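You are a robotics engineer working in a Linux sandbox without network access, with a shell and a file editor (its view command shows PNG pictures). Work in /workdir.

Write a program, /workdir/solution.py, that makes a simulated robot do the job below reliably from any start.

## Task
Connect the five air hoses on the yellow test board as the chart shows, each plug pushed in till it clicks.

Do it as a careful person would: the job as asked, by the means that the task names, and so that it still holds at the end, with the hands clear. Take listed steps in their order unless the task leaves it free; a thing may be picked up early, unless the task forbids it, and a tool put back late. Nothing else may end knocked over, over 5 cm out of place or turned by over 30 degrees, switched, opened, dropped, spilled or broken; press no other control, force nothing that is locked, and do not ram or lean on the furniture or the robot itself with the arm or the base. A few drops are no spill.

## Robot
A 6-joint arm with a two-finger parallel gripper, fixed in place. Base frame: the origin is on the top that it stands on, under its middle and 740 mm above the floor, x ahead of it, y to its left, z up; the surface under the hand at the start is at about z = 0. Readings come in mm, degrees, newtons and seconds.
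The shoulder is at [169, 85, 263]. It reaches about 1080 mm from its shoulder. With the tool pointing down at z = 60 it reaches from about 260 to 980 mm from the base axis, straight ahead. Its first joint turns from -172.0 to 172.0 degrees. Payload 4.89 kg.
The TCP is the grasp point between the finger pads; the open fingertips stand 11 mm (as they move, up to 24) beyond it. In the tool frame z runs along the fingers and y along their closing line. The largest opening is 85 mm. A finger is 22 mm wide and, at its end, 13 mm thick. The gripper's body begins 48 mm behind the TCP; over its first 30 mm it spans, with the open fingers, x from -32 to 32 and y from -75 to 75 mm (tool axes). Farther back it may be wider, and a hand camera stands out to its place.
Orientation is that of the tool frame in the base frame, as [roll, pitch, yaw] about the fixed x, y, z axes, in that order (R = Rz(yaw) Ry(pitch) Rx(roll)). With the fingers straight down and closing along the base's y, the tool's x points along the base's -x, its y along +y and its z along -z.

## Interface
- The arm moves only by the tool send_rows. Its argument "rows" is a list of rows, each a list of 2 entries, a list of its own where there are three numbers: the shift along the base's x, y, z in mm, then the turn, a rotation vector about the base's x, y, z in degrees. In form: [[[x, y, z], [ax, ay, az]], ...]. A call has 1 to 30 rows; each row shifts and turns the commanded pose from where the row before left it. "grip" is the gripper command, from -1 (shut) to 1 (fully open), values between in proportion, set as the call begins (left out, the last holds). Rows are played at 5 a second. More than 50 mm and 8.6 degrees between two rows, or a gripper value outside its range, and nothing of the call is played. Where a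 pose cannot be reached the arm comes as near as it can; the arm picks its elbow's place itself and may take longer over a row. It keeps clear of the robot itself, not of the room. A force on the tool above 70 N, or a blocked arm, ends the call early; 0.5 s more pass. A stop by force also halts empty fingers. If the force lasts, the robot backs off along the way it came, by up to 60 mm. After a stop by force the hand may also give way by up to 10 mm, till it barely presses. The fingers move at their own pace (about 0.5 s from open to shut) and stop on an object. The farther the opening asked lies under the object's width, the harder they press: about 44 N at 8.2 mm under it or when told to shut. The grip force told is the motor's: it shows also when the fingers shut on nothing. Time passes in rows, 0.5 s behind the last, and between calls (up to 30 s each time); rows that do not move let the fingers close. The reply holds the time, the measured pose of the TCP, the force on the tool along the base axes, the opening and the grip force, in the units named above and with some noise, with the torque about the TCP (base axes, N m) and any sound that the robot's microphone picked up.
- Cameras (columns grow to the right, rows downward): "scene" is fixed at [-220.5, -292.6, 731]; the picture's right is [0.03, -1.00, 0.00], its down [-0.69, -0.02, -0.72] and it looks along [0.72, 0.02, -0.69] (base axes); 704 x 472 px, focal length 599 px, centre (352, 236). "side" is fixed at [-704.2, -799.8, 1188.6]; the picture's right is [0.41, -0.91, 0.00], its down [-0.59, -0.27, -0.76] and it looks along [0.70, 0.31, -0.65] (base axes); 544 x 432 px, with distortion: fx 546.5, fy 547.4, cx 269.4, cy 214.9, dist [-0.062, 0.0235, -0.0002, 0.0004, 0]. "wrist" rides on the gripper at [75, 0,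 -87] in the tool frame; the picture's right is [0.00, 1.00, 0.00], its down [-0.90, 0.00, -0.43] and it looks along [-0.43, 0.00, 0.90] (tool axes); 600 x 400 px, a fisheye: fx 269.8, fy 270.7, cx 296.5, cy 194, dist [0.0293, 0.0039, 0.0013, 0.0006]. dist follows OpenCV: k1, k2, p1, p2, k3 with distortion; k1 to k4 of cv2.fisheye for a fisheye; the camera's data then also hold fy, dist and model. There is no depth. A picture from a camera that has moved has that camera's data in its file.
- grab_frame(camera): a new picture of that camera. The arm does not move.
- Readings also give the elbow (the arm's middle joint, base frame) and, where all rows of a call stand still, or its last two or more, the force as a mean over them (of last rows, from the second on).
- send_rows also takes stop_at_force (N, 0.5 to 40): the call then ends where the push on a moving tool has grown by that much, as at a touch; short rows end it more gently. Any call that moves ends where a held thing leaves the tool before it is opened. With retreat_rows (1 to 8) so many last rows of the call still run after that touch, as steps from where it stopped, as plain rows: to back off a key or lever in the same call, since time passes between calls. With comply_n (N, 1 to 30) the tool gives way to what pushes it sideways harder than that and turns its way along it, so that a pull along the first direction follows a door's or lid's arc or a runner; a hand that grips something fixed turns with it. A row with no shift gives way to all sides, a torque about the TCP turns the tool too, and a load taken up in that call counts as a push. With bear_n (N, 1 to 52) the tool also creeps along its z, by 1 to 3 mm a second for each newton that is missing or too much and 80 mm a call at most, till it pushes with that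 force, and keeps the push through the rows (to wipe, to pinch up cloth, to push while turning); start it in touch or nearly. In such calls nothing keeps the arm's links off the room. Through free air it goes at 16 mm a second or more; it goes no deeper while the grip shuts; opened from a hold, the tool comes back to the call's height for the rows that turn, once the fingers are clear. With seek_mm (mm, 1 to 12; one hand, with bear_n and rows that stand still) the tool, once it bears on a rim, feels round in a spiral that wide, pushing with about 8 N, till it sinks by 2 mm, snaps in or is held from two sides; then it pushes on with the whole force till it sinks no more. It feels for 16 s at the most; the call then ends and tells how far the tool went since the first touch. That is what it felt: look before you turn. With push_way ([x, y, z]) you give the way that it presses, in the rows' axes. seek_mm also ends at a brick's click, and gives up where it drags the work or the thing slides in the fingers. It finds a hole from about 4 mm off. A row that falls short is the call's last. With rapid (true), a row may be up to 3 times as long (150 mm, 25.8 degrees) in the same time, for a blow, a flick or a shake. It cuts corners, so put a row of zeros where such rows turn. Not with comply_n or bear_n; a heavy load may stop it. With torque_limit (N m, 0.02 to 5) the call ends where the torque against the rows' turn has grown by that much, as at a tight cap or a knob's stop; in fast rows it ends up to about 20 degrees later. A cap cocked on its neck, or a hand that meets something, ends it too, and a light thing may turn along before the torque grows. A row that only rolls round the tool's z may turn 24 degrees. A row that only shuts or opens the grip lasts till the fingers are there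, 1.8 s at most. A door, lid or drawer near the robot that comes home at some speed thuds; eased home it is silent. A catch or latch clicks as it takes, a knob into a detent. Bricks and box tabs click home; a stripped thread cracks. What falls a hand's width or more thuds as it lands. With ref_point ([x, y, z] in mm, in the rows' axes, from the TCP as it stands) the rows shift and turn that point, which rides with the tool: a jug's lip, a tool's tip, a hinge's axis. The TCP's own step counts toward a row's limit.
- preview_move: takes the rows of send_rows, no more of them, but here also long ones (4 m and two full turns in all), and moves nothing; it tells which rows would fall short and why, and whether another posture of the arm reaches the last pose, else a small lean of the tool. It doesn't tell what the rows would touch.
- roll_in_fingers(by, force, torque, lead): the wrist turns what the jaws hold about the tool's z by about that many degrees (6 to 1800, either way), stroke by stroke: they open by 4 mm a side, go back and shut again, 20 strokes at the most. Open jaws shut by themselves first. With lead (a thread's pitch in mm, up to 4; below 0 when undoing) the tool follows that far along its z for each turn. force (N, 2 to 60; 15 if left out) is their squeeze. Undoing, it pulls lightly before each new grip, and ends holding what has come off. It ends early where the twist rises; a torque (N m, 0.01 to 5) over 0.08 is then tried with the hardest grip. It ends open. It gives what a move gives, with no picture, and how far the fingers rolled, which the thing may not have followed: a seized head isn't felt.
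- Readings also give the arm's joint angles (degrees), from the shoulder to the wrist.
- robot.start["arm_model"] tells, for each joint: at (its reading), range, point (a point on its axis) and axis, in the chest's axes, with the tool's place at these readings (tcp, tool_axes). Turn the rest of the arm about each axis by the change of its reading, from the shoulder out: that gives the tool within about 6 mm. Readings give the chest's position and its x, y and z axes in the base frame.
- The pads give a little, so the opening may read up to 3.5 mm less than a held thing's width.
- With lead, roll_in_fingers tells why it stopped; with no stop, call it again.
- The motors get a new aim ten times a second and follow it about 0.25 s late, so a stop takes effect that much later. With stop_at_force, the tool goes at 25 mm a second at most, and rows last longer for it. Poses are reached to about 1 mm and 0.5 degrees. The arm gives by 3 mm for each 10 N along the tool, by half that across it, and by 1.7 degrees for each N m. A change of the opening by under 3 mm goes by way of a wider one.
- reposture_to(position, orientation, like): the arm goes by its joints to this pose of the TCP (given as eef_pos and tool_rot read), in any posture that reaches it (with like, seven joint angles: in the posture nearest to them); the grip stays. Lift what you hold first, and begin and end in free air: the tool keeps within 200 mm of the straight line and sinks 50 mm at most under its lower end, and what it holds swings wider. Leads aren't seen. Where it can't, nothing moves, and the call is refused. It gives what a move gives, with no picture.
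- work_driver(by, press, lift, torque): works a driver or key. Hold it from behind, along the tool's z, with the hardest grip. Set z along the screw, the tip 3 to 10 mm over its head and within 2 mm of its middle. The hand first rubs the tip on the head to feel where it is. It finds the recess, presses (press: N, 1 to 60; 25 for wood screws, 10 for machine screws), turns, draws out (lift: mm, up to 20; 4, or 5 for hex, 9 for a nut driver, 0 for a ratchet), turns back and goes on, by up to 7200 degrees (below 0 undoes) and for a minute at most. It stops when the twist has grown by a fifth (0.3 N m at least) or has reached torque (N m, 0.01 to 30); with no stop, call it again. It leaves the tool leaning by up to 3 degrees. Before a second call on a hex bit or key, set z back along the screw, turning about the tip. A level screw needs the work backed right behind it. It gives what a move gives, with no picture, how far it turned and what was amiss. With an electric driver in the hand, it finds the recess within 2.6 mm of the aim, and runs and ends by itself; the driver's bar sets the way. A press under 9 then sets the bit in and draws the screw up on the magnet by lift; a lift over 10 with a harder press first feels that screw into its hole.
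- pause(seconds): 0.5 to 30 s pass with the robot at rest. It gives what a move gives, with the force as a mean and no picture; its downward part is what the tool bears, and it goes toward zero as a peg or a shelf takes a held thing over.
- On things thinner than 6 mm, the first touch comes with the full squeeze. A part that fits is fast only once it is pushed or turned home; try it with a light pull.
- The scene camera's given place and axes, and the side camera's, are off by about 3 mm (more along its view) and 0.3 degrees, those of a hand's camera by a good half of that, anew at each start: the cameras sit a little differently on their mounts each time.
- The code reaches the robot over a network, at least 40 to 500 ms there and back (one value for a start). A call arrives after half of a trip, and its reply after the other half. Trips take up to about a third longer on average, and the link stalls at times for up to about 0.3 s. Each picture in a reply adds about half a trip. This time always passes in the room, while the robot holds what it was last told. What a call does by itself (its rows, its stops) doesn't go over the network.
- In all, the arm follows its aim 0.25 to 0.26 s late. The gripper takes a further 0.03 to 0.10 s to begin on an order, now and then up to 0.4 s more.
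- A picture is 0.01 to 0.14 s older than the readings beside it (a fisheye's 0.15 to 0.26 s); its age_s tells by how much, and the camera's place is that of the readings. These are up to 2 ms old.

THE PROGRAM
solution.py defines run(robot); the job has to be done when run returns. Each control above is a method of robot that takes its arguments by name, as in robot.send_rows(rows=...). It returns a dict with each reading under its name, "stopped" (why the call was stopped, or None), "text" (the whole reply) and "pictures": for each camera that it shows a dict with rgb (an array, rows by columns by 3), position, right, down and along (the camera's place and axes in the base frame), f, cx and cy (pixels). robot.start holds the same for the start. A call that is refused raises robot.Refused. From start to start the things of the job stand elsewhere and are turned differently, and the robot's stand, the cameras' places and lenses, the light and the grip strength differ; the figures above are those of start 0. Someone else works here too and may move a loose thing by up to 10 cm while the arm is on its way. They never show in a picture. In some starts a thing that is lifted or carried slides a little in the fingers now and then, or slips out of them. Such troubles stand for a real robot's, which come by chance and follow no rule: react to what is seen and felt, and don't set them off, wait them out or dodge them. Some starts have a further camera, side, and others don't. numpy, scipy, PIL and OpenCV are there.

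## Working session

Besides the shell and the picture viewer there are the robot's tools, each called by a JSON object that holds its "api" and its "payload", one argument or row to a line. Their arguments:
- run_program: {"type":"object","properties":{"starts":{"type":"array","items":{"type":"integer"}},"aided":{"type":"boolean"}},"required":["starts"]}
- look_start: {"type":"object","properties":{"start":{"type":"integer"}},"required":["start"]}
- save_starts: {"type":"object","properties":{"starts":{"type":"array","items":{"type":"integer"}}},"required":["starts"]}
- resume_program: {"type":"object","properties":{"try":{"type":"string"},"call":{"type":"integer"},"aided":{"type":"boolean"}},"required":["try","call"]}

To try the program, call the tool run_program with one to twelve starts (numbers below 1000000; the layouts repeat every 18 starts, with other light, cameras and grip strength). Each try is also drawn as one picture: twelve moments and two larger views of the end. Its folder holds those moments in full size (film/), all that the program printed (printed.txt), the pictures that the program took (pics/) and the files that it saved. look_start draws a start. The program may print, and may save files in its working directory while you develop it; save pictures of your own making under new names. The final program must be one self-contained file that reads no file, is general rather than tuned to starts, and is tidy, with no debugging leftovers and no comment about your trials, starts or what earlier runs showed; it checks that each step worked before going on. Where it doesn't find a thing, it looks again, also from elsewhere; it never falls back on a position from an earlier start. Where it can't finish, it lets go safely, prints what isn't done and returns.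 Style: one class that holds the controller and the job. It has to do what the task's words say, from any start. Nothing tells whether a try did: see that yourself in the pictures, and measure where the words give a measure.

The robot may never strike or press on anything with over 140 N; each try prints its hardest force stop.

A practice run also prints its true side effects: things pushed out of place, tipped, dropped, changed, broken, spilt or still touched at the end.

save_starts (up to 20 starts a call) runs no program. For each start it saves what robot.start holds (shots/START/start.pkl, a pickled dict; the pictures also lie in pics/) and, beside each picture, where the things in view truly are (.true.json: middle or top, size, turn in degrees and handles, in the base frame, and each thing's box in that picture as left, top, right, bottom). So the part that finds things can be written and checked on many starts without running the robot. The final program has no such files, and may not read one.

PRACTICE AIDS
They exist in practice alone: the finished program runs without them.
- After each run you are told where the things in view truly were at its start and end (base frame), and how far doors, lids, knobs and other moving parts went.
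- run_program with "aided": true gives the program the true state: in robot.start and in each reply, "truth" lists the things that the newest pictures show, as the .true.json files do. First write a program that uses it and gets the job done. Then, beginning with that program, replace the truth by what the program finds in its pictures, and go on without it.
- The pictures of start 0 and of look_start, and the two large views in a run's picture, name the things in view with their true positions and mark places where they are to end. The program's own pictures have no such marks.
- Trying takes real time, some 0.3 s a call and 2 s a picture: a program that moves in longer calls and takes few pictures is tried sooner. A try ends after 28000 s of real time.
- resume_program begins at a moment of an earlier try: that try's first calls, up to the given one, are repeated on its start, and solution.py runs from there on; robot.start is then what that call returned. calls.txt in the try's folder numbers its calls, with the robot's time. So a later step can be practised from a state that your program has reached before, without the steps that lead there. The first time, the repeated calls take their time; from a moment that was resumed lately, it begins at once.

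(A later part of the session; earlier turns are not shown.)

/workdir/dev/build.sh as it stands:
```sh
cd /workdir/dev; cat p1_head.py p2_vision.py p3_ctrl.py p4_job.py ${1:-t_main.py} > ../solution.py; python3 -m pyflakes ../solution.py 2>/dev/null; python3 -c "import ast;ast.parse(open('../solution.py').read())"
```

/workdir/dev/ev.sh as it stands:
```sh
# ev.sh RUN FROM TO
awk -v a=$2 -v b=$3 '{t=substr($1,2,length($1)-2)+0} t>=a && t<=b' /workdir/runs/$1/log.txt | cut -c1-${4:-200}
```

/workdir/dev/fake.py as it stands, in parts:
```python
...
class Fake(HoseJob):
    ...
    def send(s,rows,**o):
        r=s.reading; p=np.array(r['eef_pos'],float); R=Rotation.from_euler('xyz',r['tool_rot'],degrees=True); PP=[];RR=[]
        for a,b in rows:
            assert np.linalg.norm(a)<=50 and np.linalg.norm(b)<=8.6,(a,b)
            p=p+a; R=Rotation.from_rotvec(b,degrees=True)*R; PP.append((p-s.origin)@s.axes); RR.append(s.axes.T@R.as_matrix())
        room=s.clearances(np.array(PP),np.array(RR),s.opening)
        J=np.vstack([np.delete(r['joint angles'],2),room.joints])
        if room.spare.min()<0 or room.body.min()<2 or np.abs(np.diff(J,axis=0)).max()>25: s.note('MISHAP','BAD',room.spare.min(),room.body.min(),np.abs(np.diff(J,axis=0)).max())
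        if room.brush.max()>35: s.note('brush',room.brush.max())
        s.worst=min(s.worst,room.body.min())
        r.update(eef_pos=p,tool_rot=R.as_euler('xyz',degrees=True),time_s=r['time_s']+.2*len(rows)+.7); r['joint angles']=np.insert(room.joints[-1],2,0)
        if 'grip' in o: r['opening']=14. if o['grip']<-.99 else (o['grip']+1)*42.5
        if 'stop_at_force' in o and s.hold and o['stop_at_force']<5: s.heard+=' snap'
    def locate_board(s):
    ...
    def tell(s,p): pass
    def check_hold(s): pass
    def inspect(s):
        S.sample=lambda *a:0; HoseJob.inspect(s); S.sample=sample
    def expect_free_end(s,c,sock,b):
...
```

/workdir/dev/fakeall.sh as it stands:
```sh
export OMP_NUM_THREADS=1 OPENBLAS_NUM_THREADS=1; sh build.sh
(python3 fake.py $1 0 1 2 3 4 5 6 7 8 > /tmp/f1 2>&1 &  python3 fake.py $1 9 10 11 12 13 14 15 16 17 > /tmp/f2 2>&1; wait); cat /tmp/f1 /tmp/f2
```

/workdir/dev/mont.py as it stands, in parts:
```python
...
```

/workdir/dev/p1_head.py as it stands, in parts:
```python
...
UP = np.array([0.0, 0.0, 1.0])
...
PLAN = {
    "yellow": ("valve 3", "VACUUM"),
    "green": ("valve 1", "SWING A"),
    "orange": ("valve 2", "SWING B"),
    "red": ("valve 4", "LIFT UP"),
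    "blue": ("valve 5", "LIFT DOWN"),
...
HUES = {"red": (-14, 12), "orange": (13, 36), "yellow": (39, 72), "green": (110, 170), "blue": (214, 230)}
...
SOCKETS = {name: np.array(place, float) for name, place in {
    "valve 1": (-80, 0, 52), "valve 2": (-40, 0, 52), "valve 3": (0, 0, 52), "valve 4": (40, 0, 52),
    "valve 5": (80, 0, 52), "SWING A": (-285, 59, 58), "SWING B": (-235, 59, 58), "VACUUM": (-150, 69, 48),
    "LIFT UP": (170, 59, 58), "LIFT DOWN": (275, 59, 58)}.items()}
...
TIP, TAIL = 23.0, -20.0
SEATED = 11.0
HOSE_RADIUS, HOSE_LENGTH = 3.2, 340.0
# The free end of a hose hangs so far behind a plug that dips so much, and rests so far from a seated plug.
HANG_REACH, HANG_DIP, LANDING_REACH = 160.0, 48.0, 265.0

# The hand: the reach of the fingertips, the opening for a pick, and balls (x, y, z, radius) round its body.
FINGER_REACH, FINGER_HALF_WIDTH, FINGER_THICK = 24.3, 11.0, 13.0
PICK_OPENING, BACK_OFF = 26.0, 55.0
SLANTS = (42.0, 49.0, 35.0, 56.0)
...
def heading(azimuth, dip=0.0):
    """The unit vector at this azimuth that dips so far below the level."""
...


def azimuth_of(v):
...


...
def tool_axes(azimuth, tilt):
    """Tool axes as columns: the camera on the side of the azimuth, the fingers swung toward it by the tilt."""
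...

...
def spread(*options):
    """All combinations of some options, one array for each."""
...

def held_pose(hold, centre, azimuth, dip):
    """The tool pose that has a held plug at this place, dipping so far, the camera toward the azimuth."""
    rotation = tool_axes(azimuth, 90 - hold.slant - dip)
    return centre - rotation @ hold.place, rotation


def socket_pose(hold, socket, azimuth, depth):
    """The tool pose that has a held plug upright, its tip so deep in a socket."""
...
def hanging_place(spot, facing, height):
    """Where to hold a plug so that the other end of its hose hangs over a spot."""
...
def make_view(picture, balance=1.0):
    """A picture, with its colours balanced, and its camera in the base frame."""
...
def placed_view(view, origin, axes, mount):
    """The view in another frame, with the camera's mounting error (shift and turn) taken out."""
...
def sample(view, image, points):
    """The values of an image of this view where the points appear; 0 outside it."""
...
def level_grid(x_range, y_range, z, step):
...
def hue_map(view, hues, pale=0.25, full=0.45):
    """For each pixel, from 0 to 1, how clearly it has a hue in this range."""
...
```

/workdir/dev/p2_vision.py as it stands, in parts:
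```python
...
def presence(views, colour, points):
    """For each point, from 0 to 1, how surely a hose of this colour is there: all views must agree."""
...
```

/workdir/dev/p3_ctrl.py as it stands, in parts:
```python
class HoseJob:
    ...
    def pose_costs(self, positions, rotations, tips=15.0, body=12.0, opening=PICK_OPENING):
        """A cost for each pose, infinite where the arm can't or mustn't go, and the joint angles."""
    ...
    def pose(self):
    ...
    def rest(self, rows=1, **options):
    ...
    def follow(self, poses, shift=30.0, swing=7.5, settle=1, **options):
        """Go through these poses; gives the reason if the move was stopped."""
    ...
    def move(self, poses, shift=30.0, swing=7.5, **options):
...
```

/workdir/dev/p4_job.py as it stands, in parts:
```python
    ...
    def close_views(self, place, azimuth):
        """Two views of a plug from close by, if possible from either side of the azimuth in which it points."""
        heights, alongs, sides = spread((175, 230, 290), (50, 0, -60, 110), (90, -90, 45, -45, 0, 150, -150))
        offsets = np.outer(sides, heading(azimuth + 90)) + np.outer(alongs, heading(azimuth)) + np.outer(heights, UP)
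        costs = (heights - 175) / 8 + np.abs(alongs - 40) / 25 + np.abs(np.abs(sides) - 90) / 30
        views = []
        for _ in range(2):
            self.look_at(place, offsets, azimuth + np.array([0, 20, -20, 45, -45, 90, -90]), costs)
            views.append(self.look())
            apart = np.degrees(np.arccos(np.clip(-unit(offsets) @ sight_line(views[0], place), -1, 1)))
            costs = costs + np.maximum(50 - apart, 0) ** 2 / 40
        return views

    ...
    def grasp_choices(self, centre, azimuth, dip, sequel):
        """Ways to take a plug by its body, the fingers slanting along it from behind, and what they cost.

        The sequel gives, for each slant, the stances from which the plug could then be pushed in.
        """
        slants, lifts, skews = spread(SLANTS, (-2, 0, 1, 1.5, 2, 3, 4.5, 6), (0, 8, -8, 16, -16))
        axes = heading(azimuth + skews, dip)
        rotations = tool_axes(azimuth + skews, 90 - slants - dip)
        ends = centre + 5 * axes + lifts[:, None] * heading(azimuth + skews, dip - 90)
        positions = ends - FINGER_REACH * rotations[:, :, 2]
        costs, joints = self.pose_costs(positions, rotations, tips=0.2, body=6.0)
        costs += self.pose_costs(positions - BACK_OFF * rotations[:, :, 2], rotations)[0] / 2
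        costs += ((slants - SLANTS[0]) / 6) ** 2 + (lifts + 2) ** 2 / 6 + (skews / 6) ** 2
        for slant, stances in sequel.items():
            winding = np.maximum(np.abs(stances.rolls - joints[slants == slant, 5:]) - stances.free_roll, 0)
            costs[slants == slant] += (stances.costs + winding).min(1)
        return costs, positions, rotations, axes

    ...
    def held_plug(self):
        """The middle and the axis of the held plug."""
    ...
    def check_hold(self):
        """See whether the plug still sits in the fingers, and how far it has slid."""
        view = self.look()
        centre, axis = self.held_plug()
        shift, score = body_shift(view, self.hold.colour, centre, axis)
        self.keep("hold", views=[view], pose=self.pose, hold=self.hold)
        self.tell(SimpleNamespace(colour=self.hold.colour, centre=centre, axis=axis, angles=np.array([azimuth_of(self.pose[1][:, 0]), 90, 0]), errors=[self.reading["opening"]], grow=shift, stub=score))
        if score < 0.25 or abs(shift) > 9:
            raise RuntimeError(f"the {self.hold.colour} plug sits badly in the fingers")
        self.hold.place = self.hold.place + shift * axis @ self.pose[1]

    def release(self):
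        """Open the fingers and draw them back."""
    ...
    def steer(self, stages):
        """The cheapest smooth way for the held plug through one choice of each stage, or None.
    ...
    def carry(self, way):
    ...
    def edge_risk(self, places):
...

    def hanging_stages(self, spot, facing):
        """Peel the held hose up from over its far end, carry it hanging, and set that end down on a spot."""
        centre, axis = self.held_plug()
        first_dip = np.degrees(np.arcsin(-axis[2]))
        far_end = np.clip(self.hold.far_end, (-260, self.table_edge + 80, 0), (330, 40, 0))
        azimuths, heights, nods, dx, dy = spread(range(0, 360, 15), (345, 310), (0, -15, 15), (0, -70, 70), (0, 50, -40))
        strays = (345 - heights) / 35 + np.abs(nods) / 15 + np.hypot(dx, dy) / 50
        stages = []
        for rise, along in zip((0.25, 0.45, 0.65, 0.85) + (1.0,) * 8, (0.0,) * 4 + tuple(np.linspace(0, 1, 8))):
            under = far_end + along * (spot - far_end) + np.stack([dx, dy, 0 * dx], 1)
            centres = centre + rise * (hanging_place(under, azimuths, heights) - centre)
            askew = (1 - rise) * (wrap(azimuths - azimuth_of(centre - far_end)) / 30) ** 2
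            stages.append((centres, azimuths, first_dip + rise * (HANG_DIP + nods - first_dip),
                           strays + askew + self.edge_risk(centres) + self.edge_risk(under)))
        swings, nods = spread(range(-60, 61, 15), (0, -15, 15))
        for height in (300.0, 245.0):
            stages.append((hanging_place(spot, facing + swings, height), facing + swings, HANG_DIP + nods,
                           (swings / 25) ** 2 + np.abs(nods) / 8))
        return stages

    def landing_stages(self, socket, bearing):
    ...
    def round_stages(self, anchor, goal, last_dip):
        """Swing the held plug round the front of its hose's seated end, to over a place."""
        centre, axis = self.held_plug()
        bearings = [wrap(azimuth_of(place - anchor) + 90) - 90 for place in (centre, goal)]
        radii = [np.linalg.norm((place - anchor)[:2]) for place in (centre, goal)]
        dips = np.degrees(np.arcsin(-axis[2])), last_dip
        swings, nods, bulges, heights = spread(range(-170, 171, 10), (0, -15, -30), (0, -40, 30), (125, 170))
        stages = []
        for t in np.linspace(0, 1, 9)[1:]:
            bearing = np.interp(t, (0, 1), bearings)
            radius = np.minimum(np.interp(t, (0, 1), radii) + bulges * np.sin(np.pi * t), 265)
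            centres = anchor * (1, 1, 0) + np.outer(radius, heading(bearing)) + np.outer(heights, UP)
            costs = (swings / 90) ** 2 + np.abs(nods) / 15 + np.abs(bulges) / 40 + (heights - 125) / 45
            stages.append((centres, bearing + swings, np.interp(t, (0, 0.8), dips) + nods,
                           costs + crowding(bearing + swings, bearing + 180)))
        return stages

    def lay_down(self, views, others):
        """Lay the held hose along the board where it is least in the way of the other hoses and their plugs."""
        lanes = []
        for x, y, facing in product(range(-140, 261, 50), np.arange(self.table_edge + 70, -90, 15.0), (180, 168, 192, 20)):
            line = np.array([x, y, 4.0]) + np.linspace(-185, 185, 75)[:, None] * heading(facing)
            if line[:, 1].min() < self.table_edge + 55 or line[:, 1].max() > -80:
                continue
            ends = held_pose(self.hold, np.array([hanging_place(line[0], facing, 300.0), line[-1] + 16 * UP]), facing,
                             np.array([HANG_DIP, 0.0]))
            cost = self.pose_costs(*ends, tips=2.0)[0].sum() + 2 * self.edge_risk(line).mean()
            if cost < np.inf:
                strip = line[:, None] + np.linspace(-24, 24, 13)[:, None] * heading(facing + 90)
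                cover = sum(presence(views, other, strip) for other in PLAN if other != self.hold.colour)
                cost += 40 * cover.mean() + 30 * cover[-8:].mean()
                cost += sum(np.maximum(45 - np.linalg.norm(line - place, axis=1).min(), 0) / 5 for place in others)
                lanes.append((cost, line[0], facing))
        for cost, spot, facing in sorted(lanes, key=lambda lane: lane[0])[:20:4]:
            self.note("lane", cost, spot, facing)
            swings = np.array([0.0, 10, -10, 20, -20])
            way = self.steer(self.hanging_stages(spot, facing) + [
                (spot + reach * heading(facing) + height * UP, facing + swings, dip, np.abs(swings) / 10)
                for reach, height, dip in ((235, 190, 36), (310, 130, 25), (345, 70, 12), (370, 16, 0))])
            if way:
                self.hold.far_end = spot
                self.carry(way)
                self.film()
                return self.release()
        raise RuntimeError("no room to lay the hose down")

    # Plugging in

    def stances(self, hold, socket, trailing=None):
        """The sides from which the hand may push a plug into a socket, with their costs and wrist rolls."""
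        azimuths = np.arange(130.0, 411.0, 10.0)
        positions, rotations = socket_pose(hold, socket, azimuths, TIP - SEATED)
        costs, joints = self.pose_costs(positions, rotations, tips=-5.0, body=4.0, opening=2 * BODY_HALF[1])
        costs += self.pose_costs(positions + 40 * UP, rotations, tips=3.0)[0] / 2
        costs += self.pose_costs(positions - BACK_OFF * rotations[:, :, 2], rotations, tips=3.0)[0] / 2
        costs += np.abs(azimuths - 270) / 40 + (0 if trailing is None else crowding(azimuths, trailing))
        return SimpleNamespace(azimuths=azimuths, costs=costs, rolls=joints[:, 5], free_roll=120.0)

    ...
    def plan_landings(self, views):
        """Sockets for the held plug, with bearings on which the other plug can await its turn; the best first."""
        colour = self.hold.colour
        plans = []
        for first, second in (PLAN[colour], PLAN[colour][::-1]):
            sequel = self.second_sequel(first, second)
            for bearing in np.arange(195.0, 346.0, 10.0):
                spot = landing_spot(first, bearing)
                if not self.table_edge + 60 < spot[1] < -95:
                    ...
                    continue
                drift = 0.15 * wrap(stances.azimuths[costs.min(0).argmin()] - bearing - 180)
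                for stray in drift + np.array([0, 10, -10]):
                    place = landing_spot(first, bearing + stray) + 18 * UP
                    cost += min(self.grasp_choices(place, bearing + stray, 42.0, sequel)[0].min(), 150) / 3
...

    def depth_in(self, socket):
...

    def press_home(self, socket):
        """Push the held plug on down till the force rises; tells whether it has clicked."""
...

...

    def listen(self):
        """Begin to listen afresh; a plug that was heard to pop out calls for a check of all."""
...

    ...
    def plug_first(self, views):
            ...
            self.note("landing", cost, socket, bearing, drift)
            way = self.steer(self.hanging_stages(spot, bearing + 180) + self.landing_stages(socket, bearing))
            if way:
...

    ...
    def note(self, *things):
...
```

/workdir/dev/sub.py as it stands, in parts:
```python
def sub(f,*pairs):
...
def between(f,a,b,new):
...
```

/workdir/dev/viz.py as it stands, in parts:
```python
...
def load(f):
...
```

View /tmp/a.png

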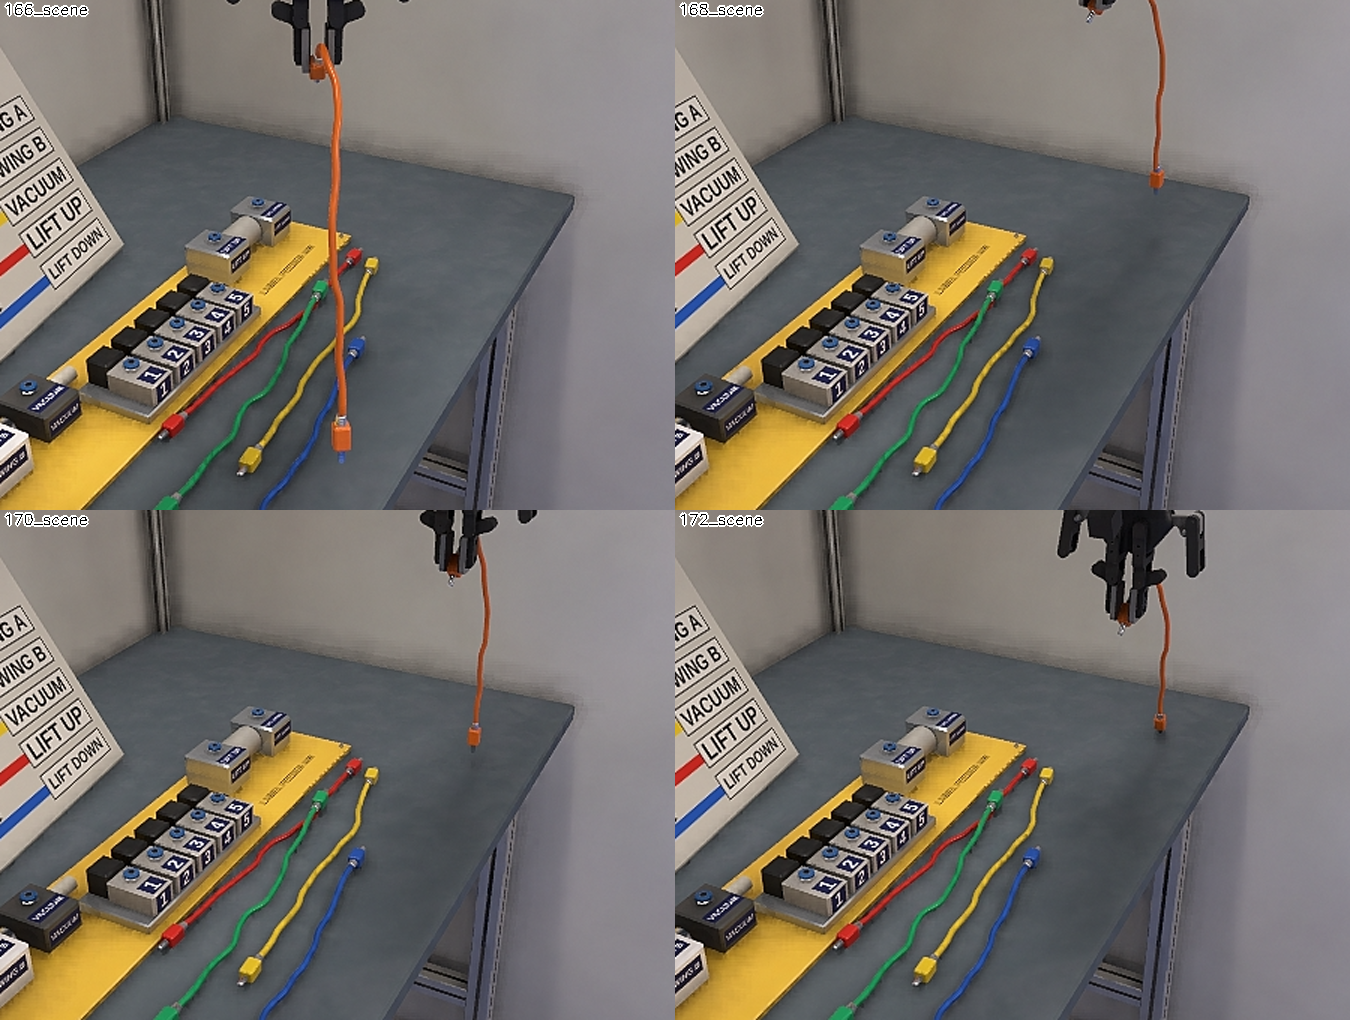

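```bash
cd /workdir; python3 dev/mont.py 2 1.3 150,60,640,472 $(ls runs/016_start3/pics/*scene.png | sed -n '31,32p')
```

```text
(no output)
```

View /tmp/a.png

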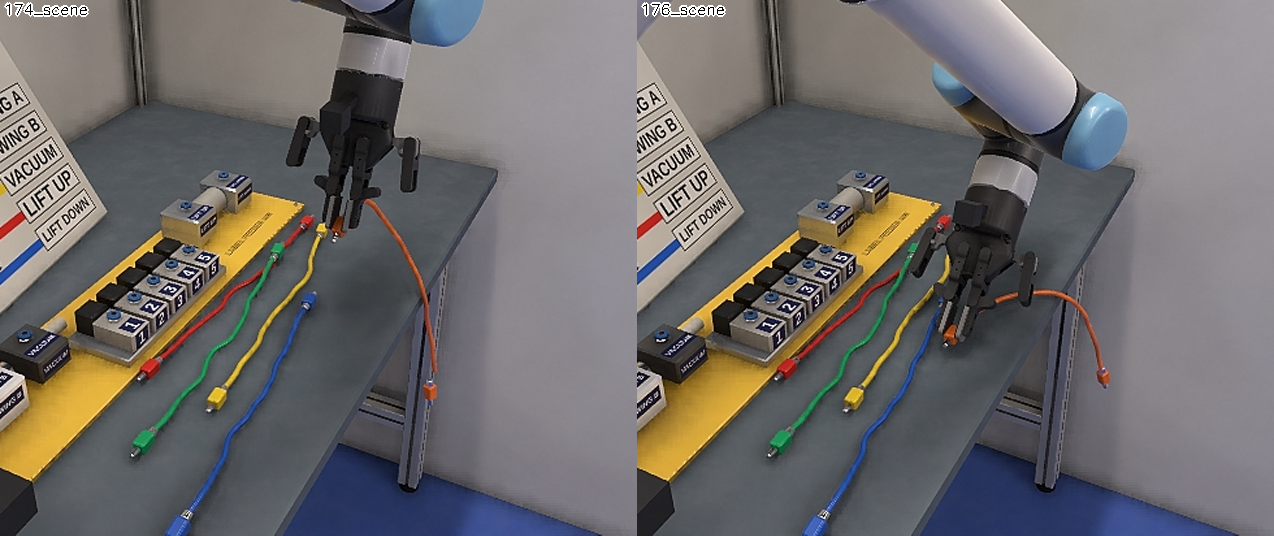

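```bash
cd /workdir; sh dev/ev.sh 014_start10 640 830 170 | grep -v inspect;  python3 dev/mont.py 3 1.0 100,60,640,472 $(ls runs/014_start10/pics/*scene.png | tail -4) runs/014_start10/film/10_* runs/014_start10/film/11_*
```

```text
[655]  plug [53.5, -222.0, 8.4] [237.0, 1.0, -6.0] [0.12, 0.13, 0.13] 0.26 1.0 true off [0.6, -0.5, -0.4, 1.3, -2.0]
[655] grasp 3.62 {}
[661] hold 14.0 34.9 [-6.42, 0.0, 22.09] 48.9
[661] steer 33.81 [224, 227, 240, 253, 255, 258, 261, 264, 260] 11.1
[672]  plug [-285.3, 58.0, 101.0] [-100.0, 90.0, 0.0] [14.0] -0.26 0.72 true off [0.6, -0.3, 0.3, -0.5, -3.0]
[676] push True 0.64 [-0.75, -0.5] [0.0, -3.3, 0.5] []
[679] seek  it sank and bears again, or is h 8.83 [-0.96, -1.31] []
[681] press True 10.94 [-0.7, 0.3, -1.4] ['snap']
[693] grasps orange[-12, -103, 7]=12 orange[355, -198, 7]=inf
[693] CHOSE orange  []
[703]  plug [-12.0, -102.5, 7.9] [163.0, -2.0, 1.0] [0.12, 0.15, 0.11] 0.8 1.0 true off [0.1, 0.6, -1.0, 2.0, -1.5]
[703] grasp 11.79 {}
[709] hold 14.2 34.7 [-3.86, -0.0, 23.68] 55.8
[709] landing 24.24 valve 2 315.0 17.25
[709] steer 48.52 [165, 165, 165, 165, 165, 150, 150, 150, 150, 150, 150, 150, 150, 150, 165, 180, 210, 225, 240, 250] 17.56
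[731]  plug [-39.0, -2.5, 91.0] [-110.0, 90.0, 0.0] [14.2] -0.66 0.89 true off [0.6, 0.3, -0.3, 2.8, -1.0]
[735] push True -0.03 [-0.3, 0.16] [-0.5, -3.2, 0.6] []
[738] seek  it sank and bears again, or is h 10.57 [-1.0, -1.36] ['snap']
[746] landed [34.12, 67.79, 18.0] 348.31 274.33
[768]  plug [227.8, -53.5, 15.0] [338.0, 43.0, -34.0] [0.2, 0.2, 0.18] 0.2 1.0 true off [-2.1, 0.3, 0.3, 1.7, 4.5]
[768] grasp 17.13 {}
[774] touch [0.33, 1.32, 1.9]
[776] hold 18.9 34.7 [-3.49, -0.0, 19.56] 34.99
[776] steer 35.43 [325, 312, 299, 296, 293, 279, 276, 263, 270] 14.96
[789]  plug [-234.5, 58.1, 96.2] [-90.0, 90.0, 0.0] [18.9] -3.87 0.78 true off [-2.2, -0.1, 0.4, 3.0, 3.0]
[793] push True 3.0 [-0.5, 0.64] [-0.4, -1.3, -3.1] []
[804] seek  it sank and bears again, or is h 10.71 [0.22, -2.57] ['snap']
[815] SEATED 10 mishaps 2
```

View /tmp/a.png

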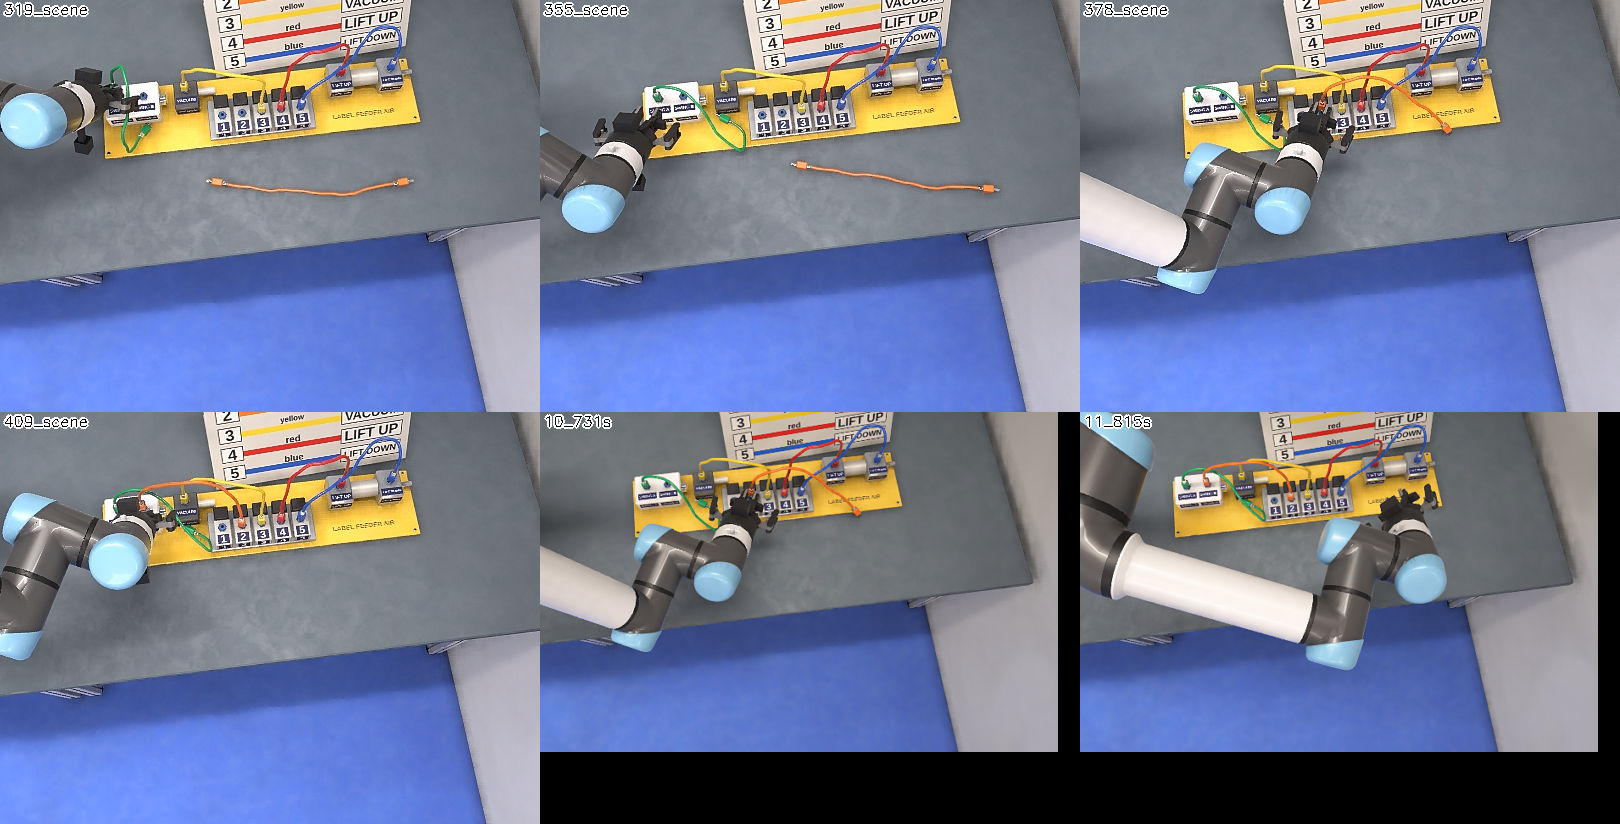

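```bash
cd /workdir; sh dev/ev.sh 014_start10 415 650 170 | grep -v "inspect\|seek\|push\|press"; cd dev; python3 - <<'EOF'
from viz import *
for f in sorted(glob.glob('../runs/014_start10/k0[456]*.pkl')):
    t,s=load(f)
    T=[((np.array(x['centre'])-s['origin'])@s['axes']).round().tolist() for x in s['truth'] if x['name']=='green hose plug']
    print(f[-16:],T,repr(s['heard'].split()),s['doubt'])
EOF
cd ..; python3 dev/mont.py 3 1.0 100,60,640,372 $(ls runs/014_start10/pics/*scene.png | tail -7 | head -3) runs/014_start10/film/07_* runs/014_start10/film/08_* runs/014_start10/film/09_*
```

```text
[424]  plug [-265.4, -57.9, 8.8] [181.0, -2.0, 20.0] [0.18, 0.15, 0.18] -0.64 1.0 true off [-0.4, -0.7, -1.9, -0.7, -2.5]
[424] grasp 32.07 {'yellow': 13}
[428] touch [-1.02, -1.04, -1.67]
[431] hold 13.8 34.7 [-5.88, 0.0, 28.98] 55.7
[431] landing 5.27 valve 1 325.0 9.75
[431] steer 23.29 [180, 180, 165, 165, 165, 165, 165, 165, 165, 165, 165, 165, 160, 160, 160, 175, 190, 205, 205, 210] 14.99
[448]  plug [-78.8, -0.3, 92.5] [-150.0, 90.0, 0.0] [13.8] -0.77 0.62 true off [0.0, 0.1, -0.1, 1.5, -2.6]
[464] landed [36.01, 52.02, 18.0] 347.52 282.36
[487]  plug [194.3, -59.4, 15.5] [337.0, 37.0, 11.0] [0.17, 0.18, 0.13] -0.69 1.0 true off [-1.8, 1.0, -1.4, 2.8, 0.8]
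[487] grasp 5.71 {'yellow': 1}
[493] hold 18.4 34.6 [-2.18, 0.0, 19.98] 42.03
[493] steer 23.47 [325, 312, 299, 296, 293, 290, 287, 274, 270] 14.1
[507]  plug [-286.1, 59.4, 98.0] [-90.0, 90.0, 0.0] [14.3] -2.55 0.9 true off [-0.5, -0.5, -4.4, -0.0, -3.0]
[521]  plug [-284.1, 57.7, 99.9] [-90.0, 90.0, 0.0] [14.3] -0.08 0.92 true off [2.4, 0.4, -5.1, 2.8, -5.7]
[534] MISHAP the plug did not click into SWING A
[534] steer 23.51 [277, 280, 283, 286, 289, 302, 315, 328, 328, 328] 14.7
[553] landed [14.75, -4.8, 18.0] 347.21 280.45
[568]  plug [190.7, -62.0, 16.5] [1.0, 45.0, 27.0] [0.17, 0.16, 0.14] -0.53 1.0 true off [-1.6, 0.6, 0.1, -0.7, 1.9]
[568] grasp 54.48 {}
[574] hold 14.5 34.2 [-1.51, -0.0, 19.71] 34.88
[574] steer 67.31 [24, 31, 48, 126, 163, 200, 227, 244, 250] 15.0
[590]  plug [-283.9, 59.6, 100.0] [-110.0, 90.0, 0.0] [14.5] -0.84 0.89 true off [1.6, -0.1, -1.3, -0.4, 15.2]
[602]  plug [-285.2, 58.5, 98.9] [-111.0, 90.0, 0.0] [13.9] -0.1 0.89 true off [2.4, -0.2, -2.3, -0.8, 14.0]
[616] MISHAP the plug did not click into SWING A
[616] steer 23.01 [257, 260, 263, 275, 288, 301, 314, 327, 337, 337] 14.7
k0413_survey.pkl [[-268.0, -57.0, 7.0], [114.0, -57.0, 7.0]] ['snap'] False
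0/k0424_take.pkl [[-268.0, -57.0, 7.0], [114.0, -57.0, 7.0]] ['snap'] False
0/k0448_hold.pkl [[-79.0, -0.0, 90.0], [188.0, -58.0, 16.0]] ['snap'] False
0/k0487_take.pkl [[-81.0, -0.0, 61.0], [194.0, -58.0, 14.0]] ['snap'] False
0/k0507_hold.pkl [[-81.0, -0.0, 61.0], [-287.0, 64.0, 96.0]] ['snap'] False
0/k0521_hold.pkl [[-81.0, -0.0, 61.0], [-284.0, 63.0, 95.0]] [] False
0/k0568_take.pkl [[-81.0, -0.0, 61.0], [191.0, -61.0, 16.0]] [] False
0/k0590_hold.pkl [[-245.0, 2.0, 18.0], [-284.0, 61.0, 96.0]] ['pop'] False
0/k0602_hold.pkl [[-243.0, 1.0, 18.0], [-285.0, 61.0, 94.0]] [] True
k0645_survey.pkl [[51.0, -224.0, 8.0], [123.0, -25.0, 17.0]] [] True
0/k0655_take.pkl [[51.0, -224.0, 8.0], [123.0, -25.0, 17.0]] [] True
0/k0672_hold.pkl [[-286.0, 58.0, 98.0], [-187.0, 16.0, 17.0]] [] True
k0693_survey.pkl [[-286.0, 58.0, 67.0], [-162.0, 16.0, 18.0]] ['snap'] True
```

View /tmp/a.png

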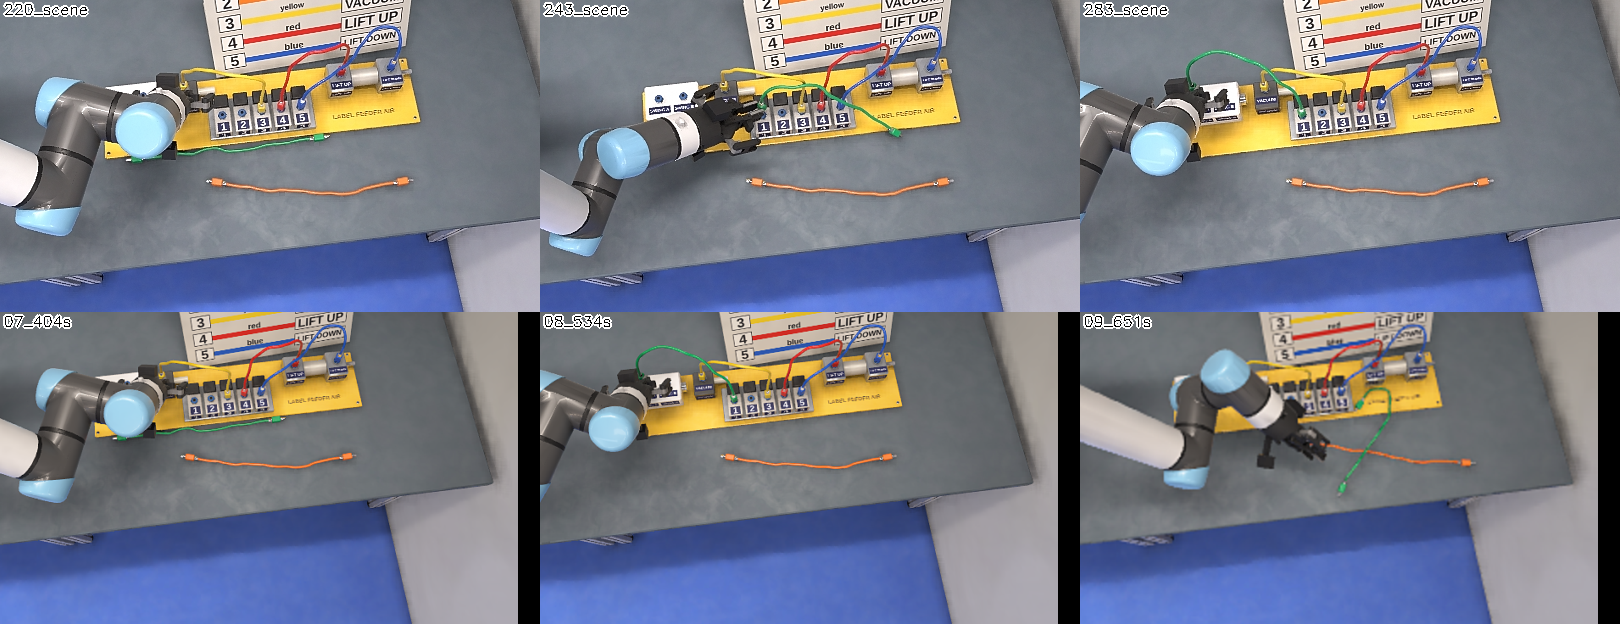

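```bash
cd /workdir/runs; python3 - <<'EOF'
import glob,re
for f in sorted(glob.glob('01[0-4]*/log.txt')):
    L=open(f).read().split('\n'); last=None
    for i,l in enumerate(L):
        m=re.match(r'\[\d+\] landing (\S+) (.*?) (\d+)\.0( (\S+))?$',l)
        if m: last=m; st=None
        if last and ' steer ' in l and st is None and '[' in l[6:]: st=eval(l[l.index('[',3):l.rindex(']')+1])
        if 'MISHAP ' in l: last=None
        if ' landed ' in l and last:
            b=float(last[3]); got=float(l.split()[-2]); w=lambda a:(a+180)%360-180
            p=next((x for x in L[i+1:i+3] if ' plug ' in x),'')
            ang=re.findall(r'\[(.*?)\]',p)[2] if p and 'None' not in p[:20] else ''
            print(f[:11],last[2],'bearing',b,'turn',w(st[-1]-b-180),'hang swing',w(st[13]-b-180) if len(st)>13 else None,'drift %.0f'%w(got-b),'r',l.split()[-1],'plug',ang); last=None
EOF
```

```text
Traceback (most recent call last):
  File "<stdin>", line 13, in <module>
TypeError: 'NoneType' object is not subscriptable
```

```bash
cd /workdir/runs; cat > ../dev/drift.py <<'EOF'
import glob,re,sys
for f in sorted(sum([glob.glob(f'/workdir/runs/{a}/log.txt') for a in sys.argv[1:]],[])):
    L=open(f).read().split('\n'); last=None; st=None
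    for i,l in enumerate(L):
        m=re.match(r'\[\d+\] landing (\S+) (.*?) (\d+)\.0( (\S+))?$',l)
        if m: last=m; st=None
        if last and ' steer ' in l and st is None and '[' in l[6:]: st=eval(l[l.index('[',3):l.rindex(']')+1])
        if 'MISHAP ' in l: last=None
        if ' landed ' in l and last and st:
            b=float(last[3]); got=float(l.split()[-2]); w=lambda a:(a+180)%360-180
            p=next((x for x in L[i+1:i+3] if ' plug ' in x),'')
            ang=re.findall(r'\[(.*?)\]',p)[2] if p and 'None' not in p[:20] else ''
            print(f[14:25],last[2],'bearing',b,'turn',w(st[-1]-b-180),'hang swing',w(st[13]-b-180) if len(st)>13 else None,'drift %.0f'%w(got-b),'r',l.split()[-1],'plug',ang); last=None
EOF
python3 ../dev/drift.py '01[0-4]*'
```

```text
014_start1/ valve 3 bearing 225.0 turn -45.0 hang swing -15.0 drift -22 r 286.34 plug 205.0, 40.0, -12.0
014_start1/ valve 1 bearing 325.0 turn 75.0 hang swing 15.0 drift 11 r 262.16 plug 318.0, 49.0, 29.0
014_start1/ valve 2 bearing 305.0 turn 135.0 hang swing 15.0 drift 43 r 265.15 plug 339.0, 48.0, -14.0
014_start1/ valve 4 bearing 225.0 turn -35.0 hang swing -15.0 drift -18 r 284.19 plug 213.0, 39.0, -5.0
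014_start10 valve 4 bearing 225.0 turn 105.0 hang swing 0.0 drift 18 r 235.82 plug 206.0, 48.0, 12.0
014_start10 valve 5 bearing 205.0 turn -95.0 hang swing -60.0 drift -6 r 259.15 plug 225.0, 45.0, -14.0
014_start10 valve 3 bearing 305.0 turn 55.0 hang swing 15.0 drift 14 r 275.26 plug 307.0, 41.0, 16.0
014_start10 valve 1 bearing 325.0 turn 65.0 hang swing 15.0 drift 23 r 282.36 plug 337.0, 37.0, 11.0
014_start10 valve 2 bearing 315.0 turn 115.0 hang swing 15.0 drift 33 r 274.33 plug 338.0, 43.0, -34.0
014_start3/ valve 3 bearing 305.0 turn 35.0 hang swing 0.0 drift 5 r 281.67 plug 306.0, 38.0, 16.0
014_start3/ valve 1 bearing 315.0 turn 105.0 hang swing 15.0 drift 11 r 263.76 plug 291.0, 38.0, 18.0
014_start3/ valve 2 bearing 315.0 turn 125.0 hang swing 0.0 drift 21 r 262.01 plug 319.0, 47.0, -30.0
014_start3/ valve 4 bearing 225.0 turn -25.0 hang swing 0.0 drift -2 r 290.39 plug 231.0, 36.0, -6.0
```

```bash
cd /workdir/dev; cat sub.py; cp p4_job.py old_p4_b.py; python3 - <<'EOF'
from sub import *
f='p4_job.py'
sub('p1_head.py',("SEATED = 11.0\n","SEATED = 11.0\n# The tip's end, and how far from a socket's axis it is when it touches the socket's outside.\nTIP_LEVER, TOUCH_GAP = 21.0, 11.1\n"),
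('def held_pose(', '''def corrected_hold(hold, offset, lean):
    """The hold of an upright plug whose tip stands farther toward the hand, and which leans so much that way."""
    shift = (offset - TIP_LEVER * np.sin(np.radians(lean))) * tool_axes(0, -hold.slant)[0]
    return SimpleNamespace(**{**vars(hold), "place": hold.place + shift, "slant": hold.slant + lean})


def held_pose('''))
between(f,'    def press_home(','    def listen(','''    def feel_tip(self, socket, azimuth):
        """Touch the socket's outside with the plug's tip: how much farther toward the hand it is than thought."""
        position, rotation = socket_pose(self.hold, socket, azimuth, 4.0)
        for side in (1, -1):
            out = side * heading(azimuth)
            start = position + 20 * out
            if self.pose_costs([start], [rotation], tips=1.0, body=4.0, opening=self.opening)[0][0] < np.inf:
                self.move([(start + 14 * UP, rotation), (start, rotation)], 5.0, settle=3)
                touched = self.follow([(position - 3 * out, rotation)], 0.6, stop_at_force=2.0)
                gap = (self.pose[0] - position) @ out
                self.move([(self.pose[0] + 2 * out + rise * UP, rotation) for rise in (0, 14)], 5.0, settle=0)
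                self.note("feel", side, bool(touched), side * (TOUCH_GAP - gap))
                if touched and gap < 18:
                    return side * (TOUCH_GAP - gap)
        return 0.0

    def aim_tip(self, socket, azimuth, extra_lean):
        """Correct the hold by touch; most of the tip's offset comes from the plug's turning in the fingers."""
        offset = self.feel_tip(socket, azimuth)
        lean = 0.6 * np.degrees(offset / TIP_LEVER) + extra_lean
        for part in (1.0, 0.6, 0.3, 0.0):
            hold = corrected_hold(self.hold, offset, part * lean)
            position, rotation = socket_pose(hold, socket, azimuth, TIP - SEATED)
            if self.pose_costs([position], [rotation], tips=-6.0, body=3.0, opening=self.opening)[0][0] < np.inf:
                break
        self.note("lean", lean, part, hold.slant)
        self.hold = hold

    def press_home(self, socket):
        """Push the held plug on down till the force rises."""
        position, rotation = self.pose
        stopped = self.follow([(position - (21 - self.depth_in(socket)) * UP, rotation)], 1.0, stop_at_force=15.0)
        self.note("press", bool(stopped), self.depth_in(socket), self.reading["force"], self.heard.split())

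    def push_in(self, socket):
        """Push the held plug into the socket under it till it clicks, and let go of it."""
        azimuth = azimuth_of(self.pose[1][:, 0])
        for extra_lean in (0, -5, 10, -5):
            self.check_hold()
            self.aim_tip(socket, azimuth, extra_lean)
            self.move([socket_pose(self.hold, socket, azimuth, depth) for depth in (-10.0, -5.0)], 5.0, 3.0, settle=2)
            self.listen()
            stopped = self.follow([socket_pose(self.hold, socket, azimuth, 7.0)], 1.5, stop_at_force=4.0)
            self.note("push", bool(stopped), self.depth_in(socket), (self.held_plug()[0] - SOCKETS[socket])[:2], self.reading["force"], self.heard.split())
            if stopped and self.depth_in(socket) < 6.5:
                self.rest(5, bear_n=16, seek_mm=3, push_way=[0, 0, -1])
                self.note("seek", self.reading["stopped"][17:50], self.depth_in(socket), (self.held_plug()[0] - SOCKETS[socket])[:2], self.heard.split())
            if self.depth_in(socket) > 3:
                self.press_home(socket)
            if "snap" in self.heard:
                self.seated[socket] = self.hold.colour
                return self.release()
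            self.note("MISHAP0", "no click", socket)
            self.move([(self.pose[0] + 22 * UP, self.pose[1])], 5.0)
            self.move([socket_pose(self.hold, socket, azimuth, -18.0)], 5.0, settle=2)
        raise RuntimeError(f"the plug did not click into {socket}")

''')
sub(f,('''        if score < 0.25 or abs(shift) > 9:
            raise RuntimeError(f"the {self.hold.colour} plug sits badly in the fingers")
        self.hold.place = self.hold.place + shift * axis @ self.pose[1]
''','''        if self.reading["opening"] < 9 or score > 0.45 and abs(shift) > 9:
            raise RuntimeError(f"the {self.hold.colour} plug sits badly in the fingers")
        if score > 0.45:
            self.hold.place = self.hold.place + (shift + 0.5) * axis @ self.pose[1]
'''),
('''        for height in (300.0, 245.0):
            stages.append((hanging_place(spot, facing + swings, height), facing + swings, HANG_DIP + nods,
                           (swings / 25) ** 2 + np.abs(nods) / 8))
        return stages
''','''        for height in heights_down:
            stages.append((hanging_place(spot, facing + swings, height), facing + swings, HANG_DIP + nods,
                           (swings / 25) ** 2 + np.abs(nods) / 8))
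        return stages
'''),
('def hanging_stages(self, spot, facing):','def hanging_stages(self, spot, facing, heights_down):'),
('carry it hanging, and set that end down on a spot.','carry it hanging, and lower that end toward a spot.'),
('self.hanging_stages(spot, bearing + 180) +','self.hanging_stages(spot, bearing + 180, (300.0, 245.0))\n                             +'),
('drift = 0.15 *','drift = 0.23 *'),
('np.array([0, 10, -10]):\n                    place','np.array([0, 12, -12]):\n                    place'),
('(0, 8, -8, 16, -16))','(0, 8, -8, 16, -16, 24, -24))'),
('''        swings, nods, bulges, heights = spread(range(-170, 171, 10), (0, -15, -30), (0, -40, 30), (125, 170))
        stages = []
        for t in np.linspace(0, 1, 9)[1:]:
''','''        swings, nods, bulges, heights = spread(range(-60, 171, 10), (0, -15, -30), (0, -40, 30), (0, 45, -20))
        swings *= np.sign(anchor[0] - max(centre, goal, key=lambda place: place[1])[0]) or 1
        stages = []
        for t in np.linspace(0, 1, 10)[1:-1]:
'''),
('np.outer(heights, UP)\n            costs = (swings / 90) ** 2 + np.abs(nods) / 15 + np.abs(bulges) / 40 + (heights - 125) / 45',
 'np.outer(125 + heights, UP)\n            costs = (swings / 90) ** 2 + np.abs(nods) / 15 + np.abs(bulges) / 40 + np.abs(heights) / 30'),
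('np.arange(130.0, 411.0, 10.0)','np.arange(130.0, 411.0, 5.0)'),
)
between(f,'    def lay_down(','    # Plugging in','''    def hangs_over_edge(self, colour):
        """Whether the scene camera shows a hose of this colour across the table's front edge."""
        picture = self.robot.grab_frame(camera="scene")["pictures"]["scene"]
        view = placed_view(make_view(picture), self.origin, self.axes, np.zeros(6))
        strip = level_grid((-450, 450), (self.table_edge + 12, self.table_edge + 25), HOSE_RADIUS, 2.0)
        return bool((sample(view, hue_map(view, HUES[colour]), strip).max(1) > 0.6).all())

    def lay_down(self, views, others):
        """Lay the held hose along the board where it is least in the way of the other hoses and their plugs."""
        lanes = []
        for x, y, facing in product(range(-140, 161, 50), np.arange(self.table_edge + 70, -90, 15.0), (180, 168, 192, 20)):
            line = np.array([x, y, 4.0]) + np.linspace(-185, 185, 75)[:, None] * heading(facing)
            spot = line[0] - TRAIL * heading(facing)
            if min(spot[1], line[-1, 1]) < self.table_edge + 55 or max(spot[1], line[-1, 1]) > -80:
                continue
            ends = held_pose(self.hold, np.array([hanging_place(spot, facing, 300.0), line[-1] + 16 * UP]), facing,
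                             np.array([HANG_DIP, 0.0]))
            cost = self.pose_costs(*ends, tips=2.0)[0].sum() + 2 * self.edge_risk(line).mean() + self.edge_risk(spot)
            if cost < np.inf:
                strip = line[:, None] + np.linspace(-24, 24, 13)[:, None] * heading(facing + 90)
                cover = sum(presence(views, other, strip) for other in PLAN if other != self.hold.colour)
                cost += 40 * np.mean(cover) + 30 * np.mean(cover[-8:])
                cost += sum(np.maximum(45 - np.linalg.norm(line - place, axis=1).min(), 0) / 5 for place in others)
                lanes.append((cost, spot, facing))
        laid = 0
        for cost, spot, facing in sorted(lanes, key=lambda lane: lane[0])[:28:4]:
            self.note("lane", cost, spot, facing)
            swings = np.array([0.0, 10, -10, 20, -20])
            way = self.steer(self.hanging_stages(spot, facing, (305.0,)) + [
                (spot + reach * heading(facing) + height * UP, facing + swings, dip, np.abs(swings) / 10)
                for reach, height, dip in TRAILING_PATH])
            if way:
                self.hold.far_end = spot
                self.carry(way)
                laid += 1
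                if laid == 3 or not self.hangs_over_edge(self.hold.colour):
                    break
                self.note("MISHAP0", "over the edge")
        if not laid:
            raise RuntimeError("no room to lay the hose down")
        self.release()

''')
sub('p1_head.py',("HANG_REACH, HANG_DIP, LANDING_REACH = 160.0, 48.0, 265.0\n","""HANG_REACH, HANG_DIP, LANDING_REACH = 160.0, 48.0, 265.0
# To lay a hose down, its plug follows this path (reach, height, dip), which keeps the free end trailing.
TRAIL = 60.0
TRAILING_PATH = ((220, 255, 38), (305, 195, 28), (370, 130, 18), (410, 70, 9), (430, 16, 0))
"""))
sub('fake.py',("    def check_hold(s): pass\n","    def check_hold(s): pass\n    def hangs_over_edge(s,c): return False\n"),
("if 'stop_at_force' in o and s.hold and o['stop_at_force']<5: s.heard+=' snap'","if 'stop_at_force' in o and s.hold and 3<o['stop_at_force']<5: s.heard+=' snap'"))
EOF
time sh fakeall.sh 0
```

```text
def sub(f,*pairs):
    s=open(f).read()
    for a,b in pairs:
        assert s.count(a)==1,(f,a,s.count(a))
        s=s.replace(a,b)
    open(f,'w').write(s)
def between(f,a,b,new):
    s=open(f).read(); i=s.index(a); j=s.index(b,i+1); open(f,'w').write(s[:i]+new+s[j:])
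0[760] MISHAP BAD 6.4 1.9 0.3
0[764] MISHAP BAD 6.4 1.9 0.0
0[775] SEATED 10 mishaps 0 e 3:3 e 4:3 e 5:9 e 1:33 e 2:62
1[523] MISHAP BAD 13.0 -0.3 0.1
1[527] MISHAP BAD 13.0 -0.3 0.0
1[760] SEATED 10 mishaps 0 e 3:3 e 1:33 e 2:60 e 4:7 e 5:9
2[778] SEATED 10 mishaps 0 e 4:4 e 5:17 e 3:5 e 1:38 e 2:42
3[760] SEATED 10 mishaps 0 e 3:5 e 1:29 e 2:41  UP:19 e 5:18
4[336] MISHAP0 regrasp [76, 102, 113]
4[795] SEATED 10 mishaps 0 e 3:3 e 4:41 e 5:76 e 1:5 e 2:35
5[749] SEATED 10 mishaps 0 e 3:5 e 1:32 e 2:41  UP:19 e 5:17
6[671] steer fails at 9 9
6[671] MISHAP no clear way to SWING B
6[687] steer fails at 9 9
6[687] MISHAP no clear way to SWING B
6[704] steer fails at 9 9
6[704] MISHAP no clear way to SWING B
6[707] SEATED 9 mishaps 3 e 3:5 e 4:6 e 5:18 e 1:28 e 2:41
7[222] MISHAP BAD 34.0 0.4 0.1
7[226] MISHAP BAD 34.0 0.4 0.0
7[594] MISHAP BAD 7.5 2.0 0.3
7[598] MISHAP BAD 7.5 2.0 0.0
7[741] SEATED 10 mishaps 0 e 3:5  UP:13 e 5:17 e 1:29 e 2:41
8[577] MISHAP BAD 9.3 1.2 0.3
8[581] MISHAP BAD 9.3 1.2 0.0
8[727] SEATED 10 mishaps 0 e 3:5 e 4:6 e 5:18 e 1:34 e 2:41
9[548] brush 43.3
9[553] brush 59.5
9[556] brush 58.1
9[584] brush 49.5
9[588] brush 49.5
9[590] brush 45.7
9[592] brush 48.9
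9[737] SEATED 10 mishaps 0 e 3:3 e 1:34 e 4:3 e 2:62 e 5:35
10[170] MISHAP0 regrasp [87, 116, 144]
10[284] MISHAP the red plug could not be made out or reached
10[293] MISHAP the red plug could not be made out or reached
10[302] MISHAP the red plug could not be made out or reached
10[305] SEATED 3 mishaps 3 e 3:4 e 4:78
11[455] MISHAP0 regrasp [89, 116, 126]
11[652] MISHAP0 regrasp [90, 109, 126]
11[821] SEATED 10 mishaps 0 e 3:3 e 1:6 e 2:37 e 4:78 e 5:90
12[507] MISHAP the red plug could not be made out or reached
12[517] MISHAP the red plug could not be made out or reached
12[526] MISHAP the red plug could not be made out or reached
12[530] SEATED 7 mishaps 3 e 3:3 e 1:6 e 2:37 e 4:28
13[542] steer fails at 9 9
13[542] MISHAP no clear way to SWING A
13[559] steer fails at 9 9
13[559] MISHAP no clear way to SWING A
13[576] steer fails at 9 9
13[576] MISHAP no clear way to SWING A
13[579] SEATED 7 mishaps 3 e 3:5 e 4:6 e 5:18 e 1:34
14[601] MISHAP BAD 8.7 1.7 0.3
14[605] MISHAP BAD 8.7 1.7 0.0
14[748] SEATED 10 mishaps 0 e 3:5 e 4:6 e 5:17 e 1:35 e 2:41
15[580] MISHAP BAD 7.9 0.9 0.3
15[584] MISHAP BAD 7.9 0.9 0.0
15[728] SEATED 10 mishaps 0 e 3:5 e 4:6 e 5:18 e 1:31 e 2:41
16[171] MISHAP0 regrasp [89, 110, 122]
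16[795] SEATED 10 mishaps 0 e 4:16 e 5:89 e 3:3 e 1:6 e 2:38
17[728] SEATED 10 mishaps 0 e 3:5 e 4:6 e 5:18 e 1:33 e 2:41
real	6m1.273s
user	11m36.247s
sys	0m7.485s
```

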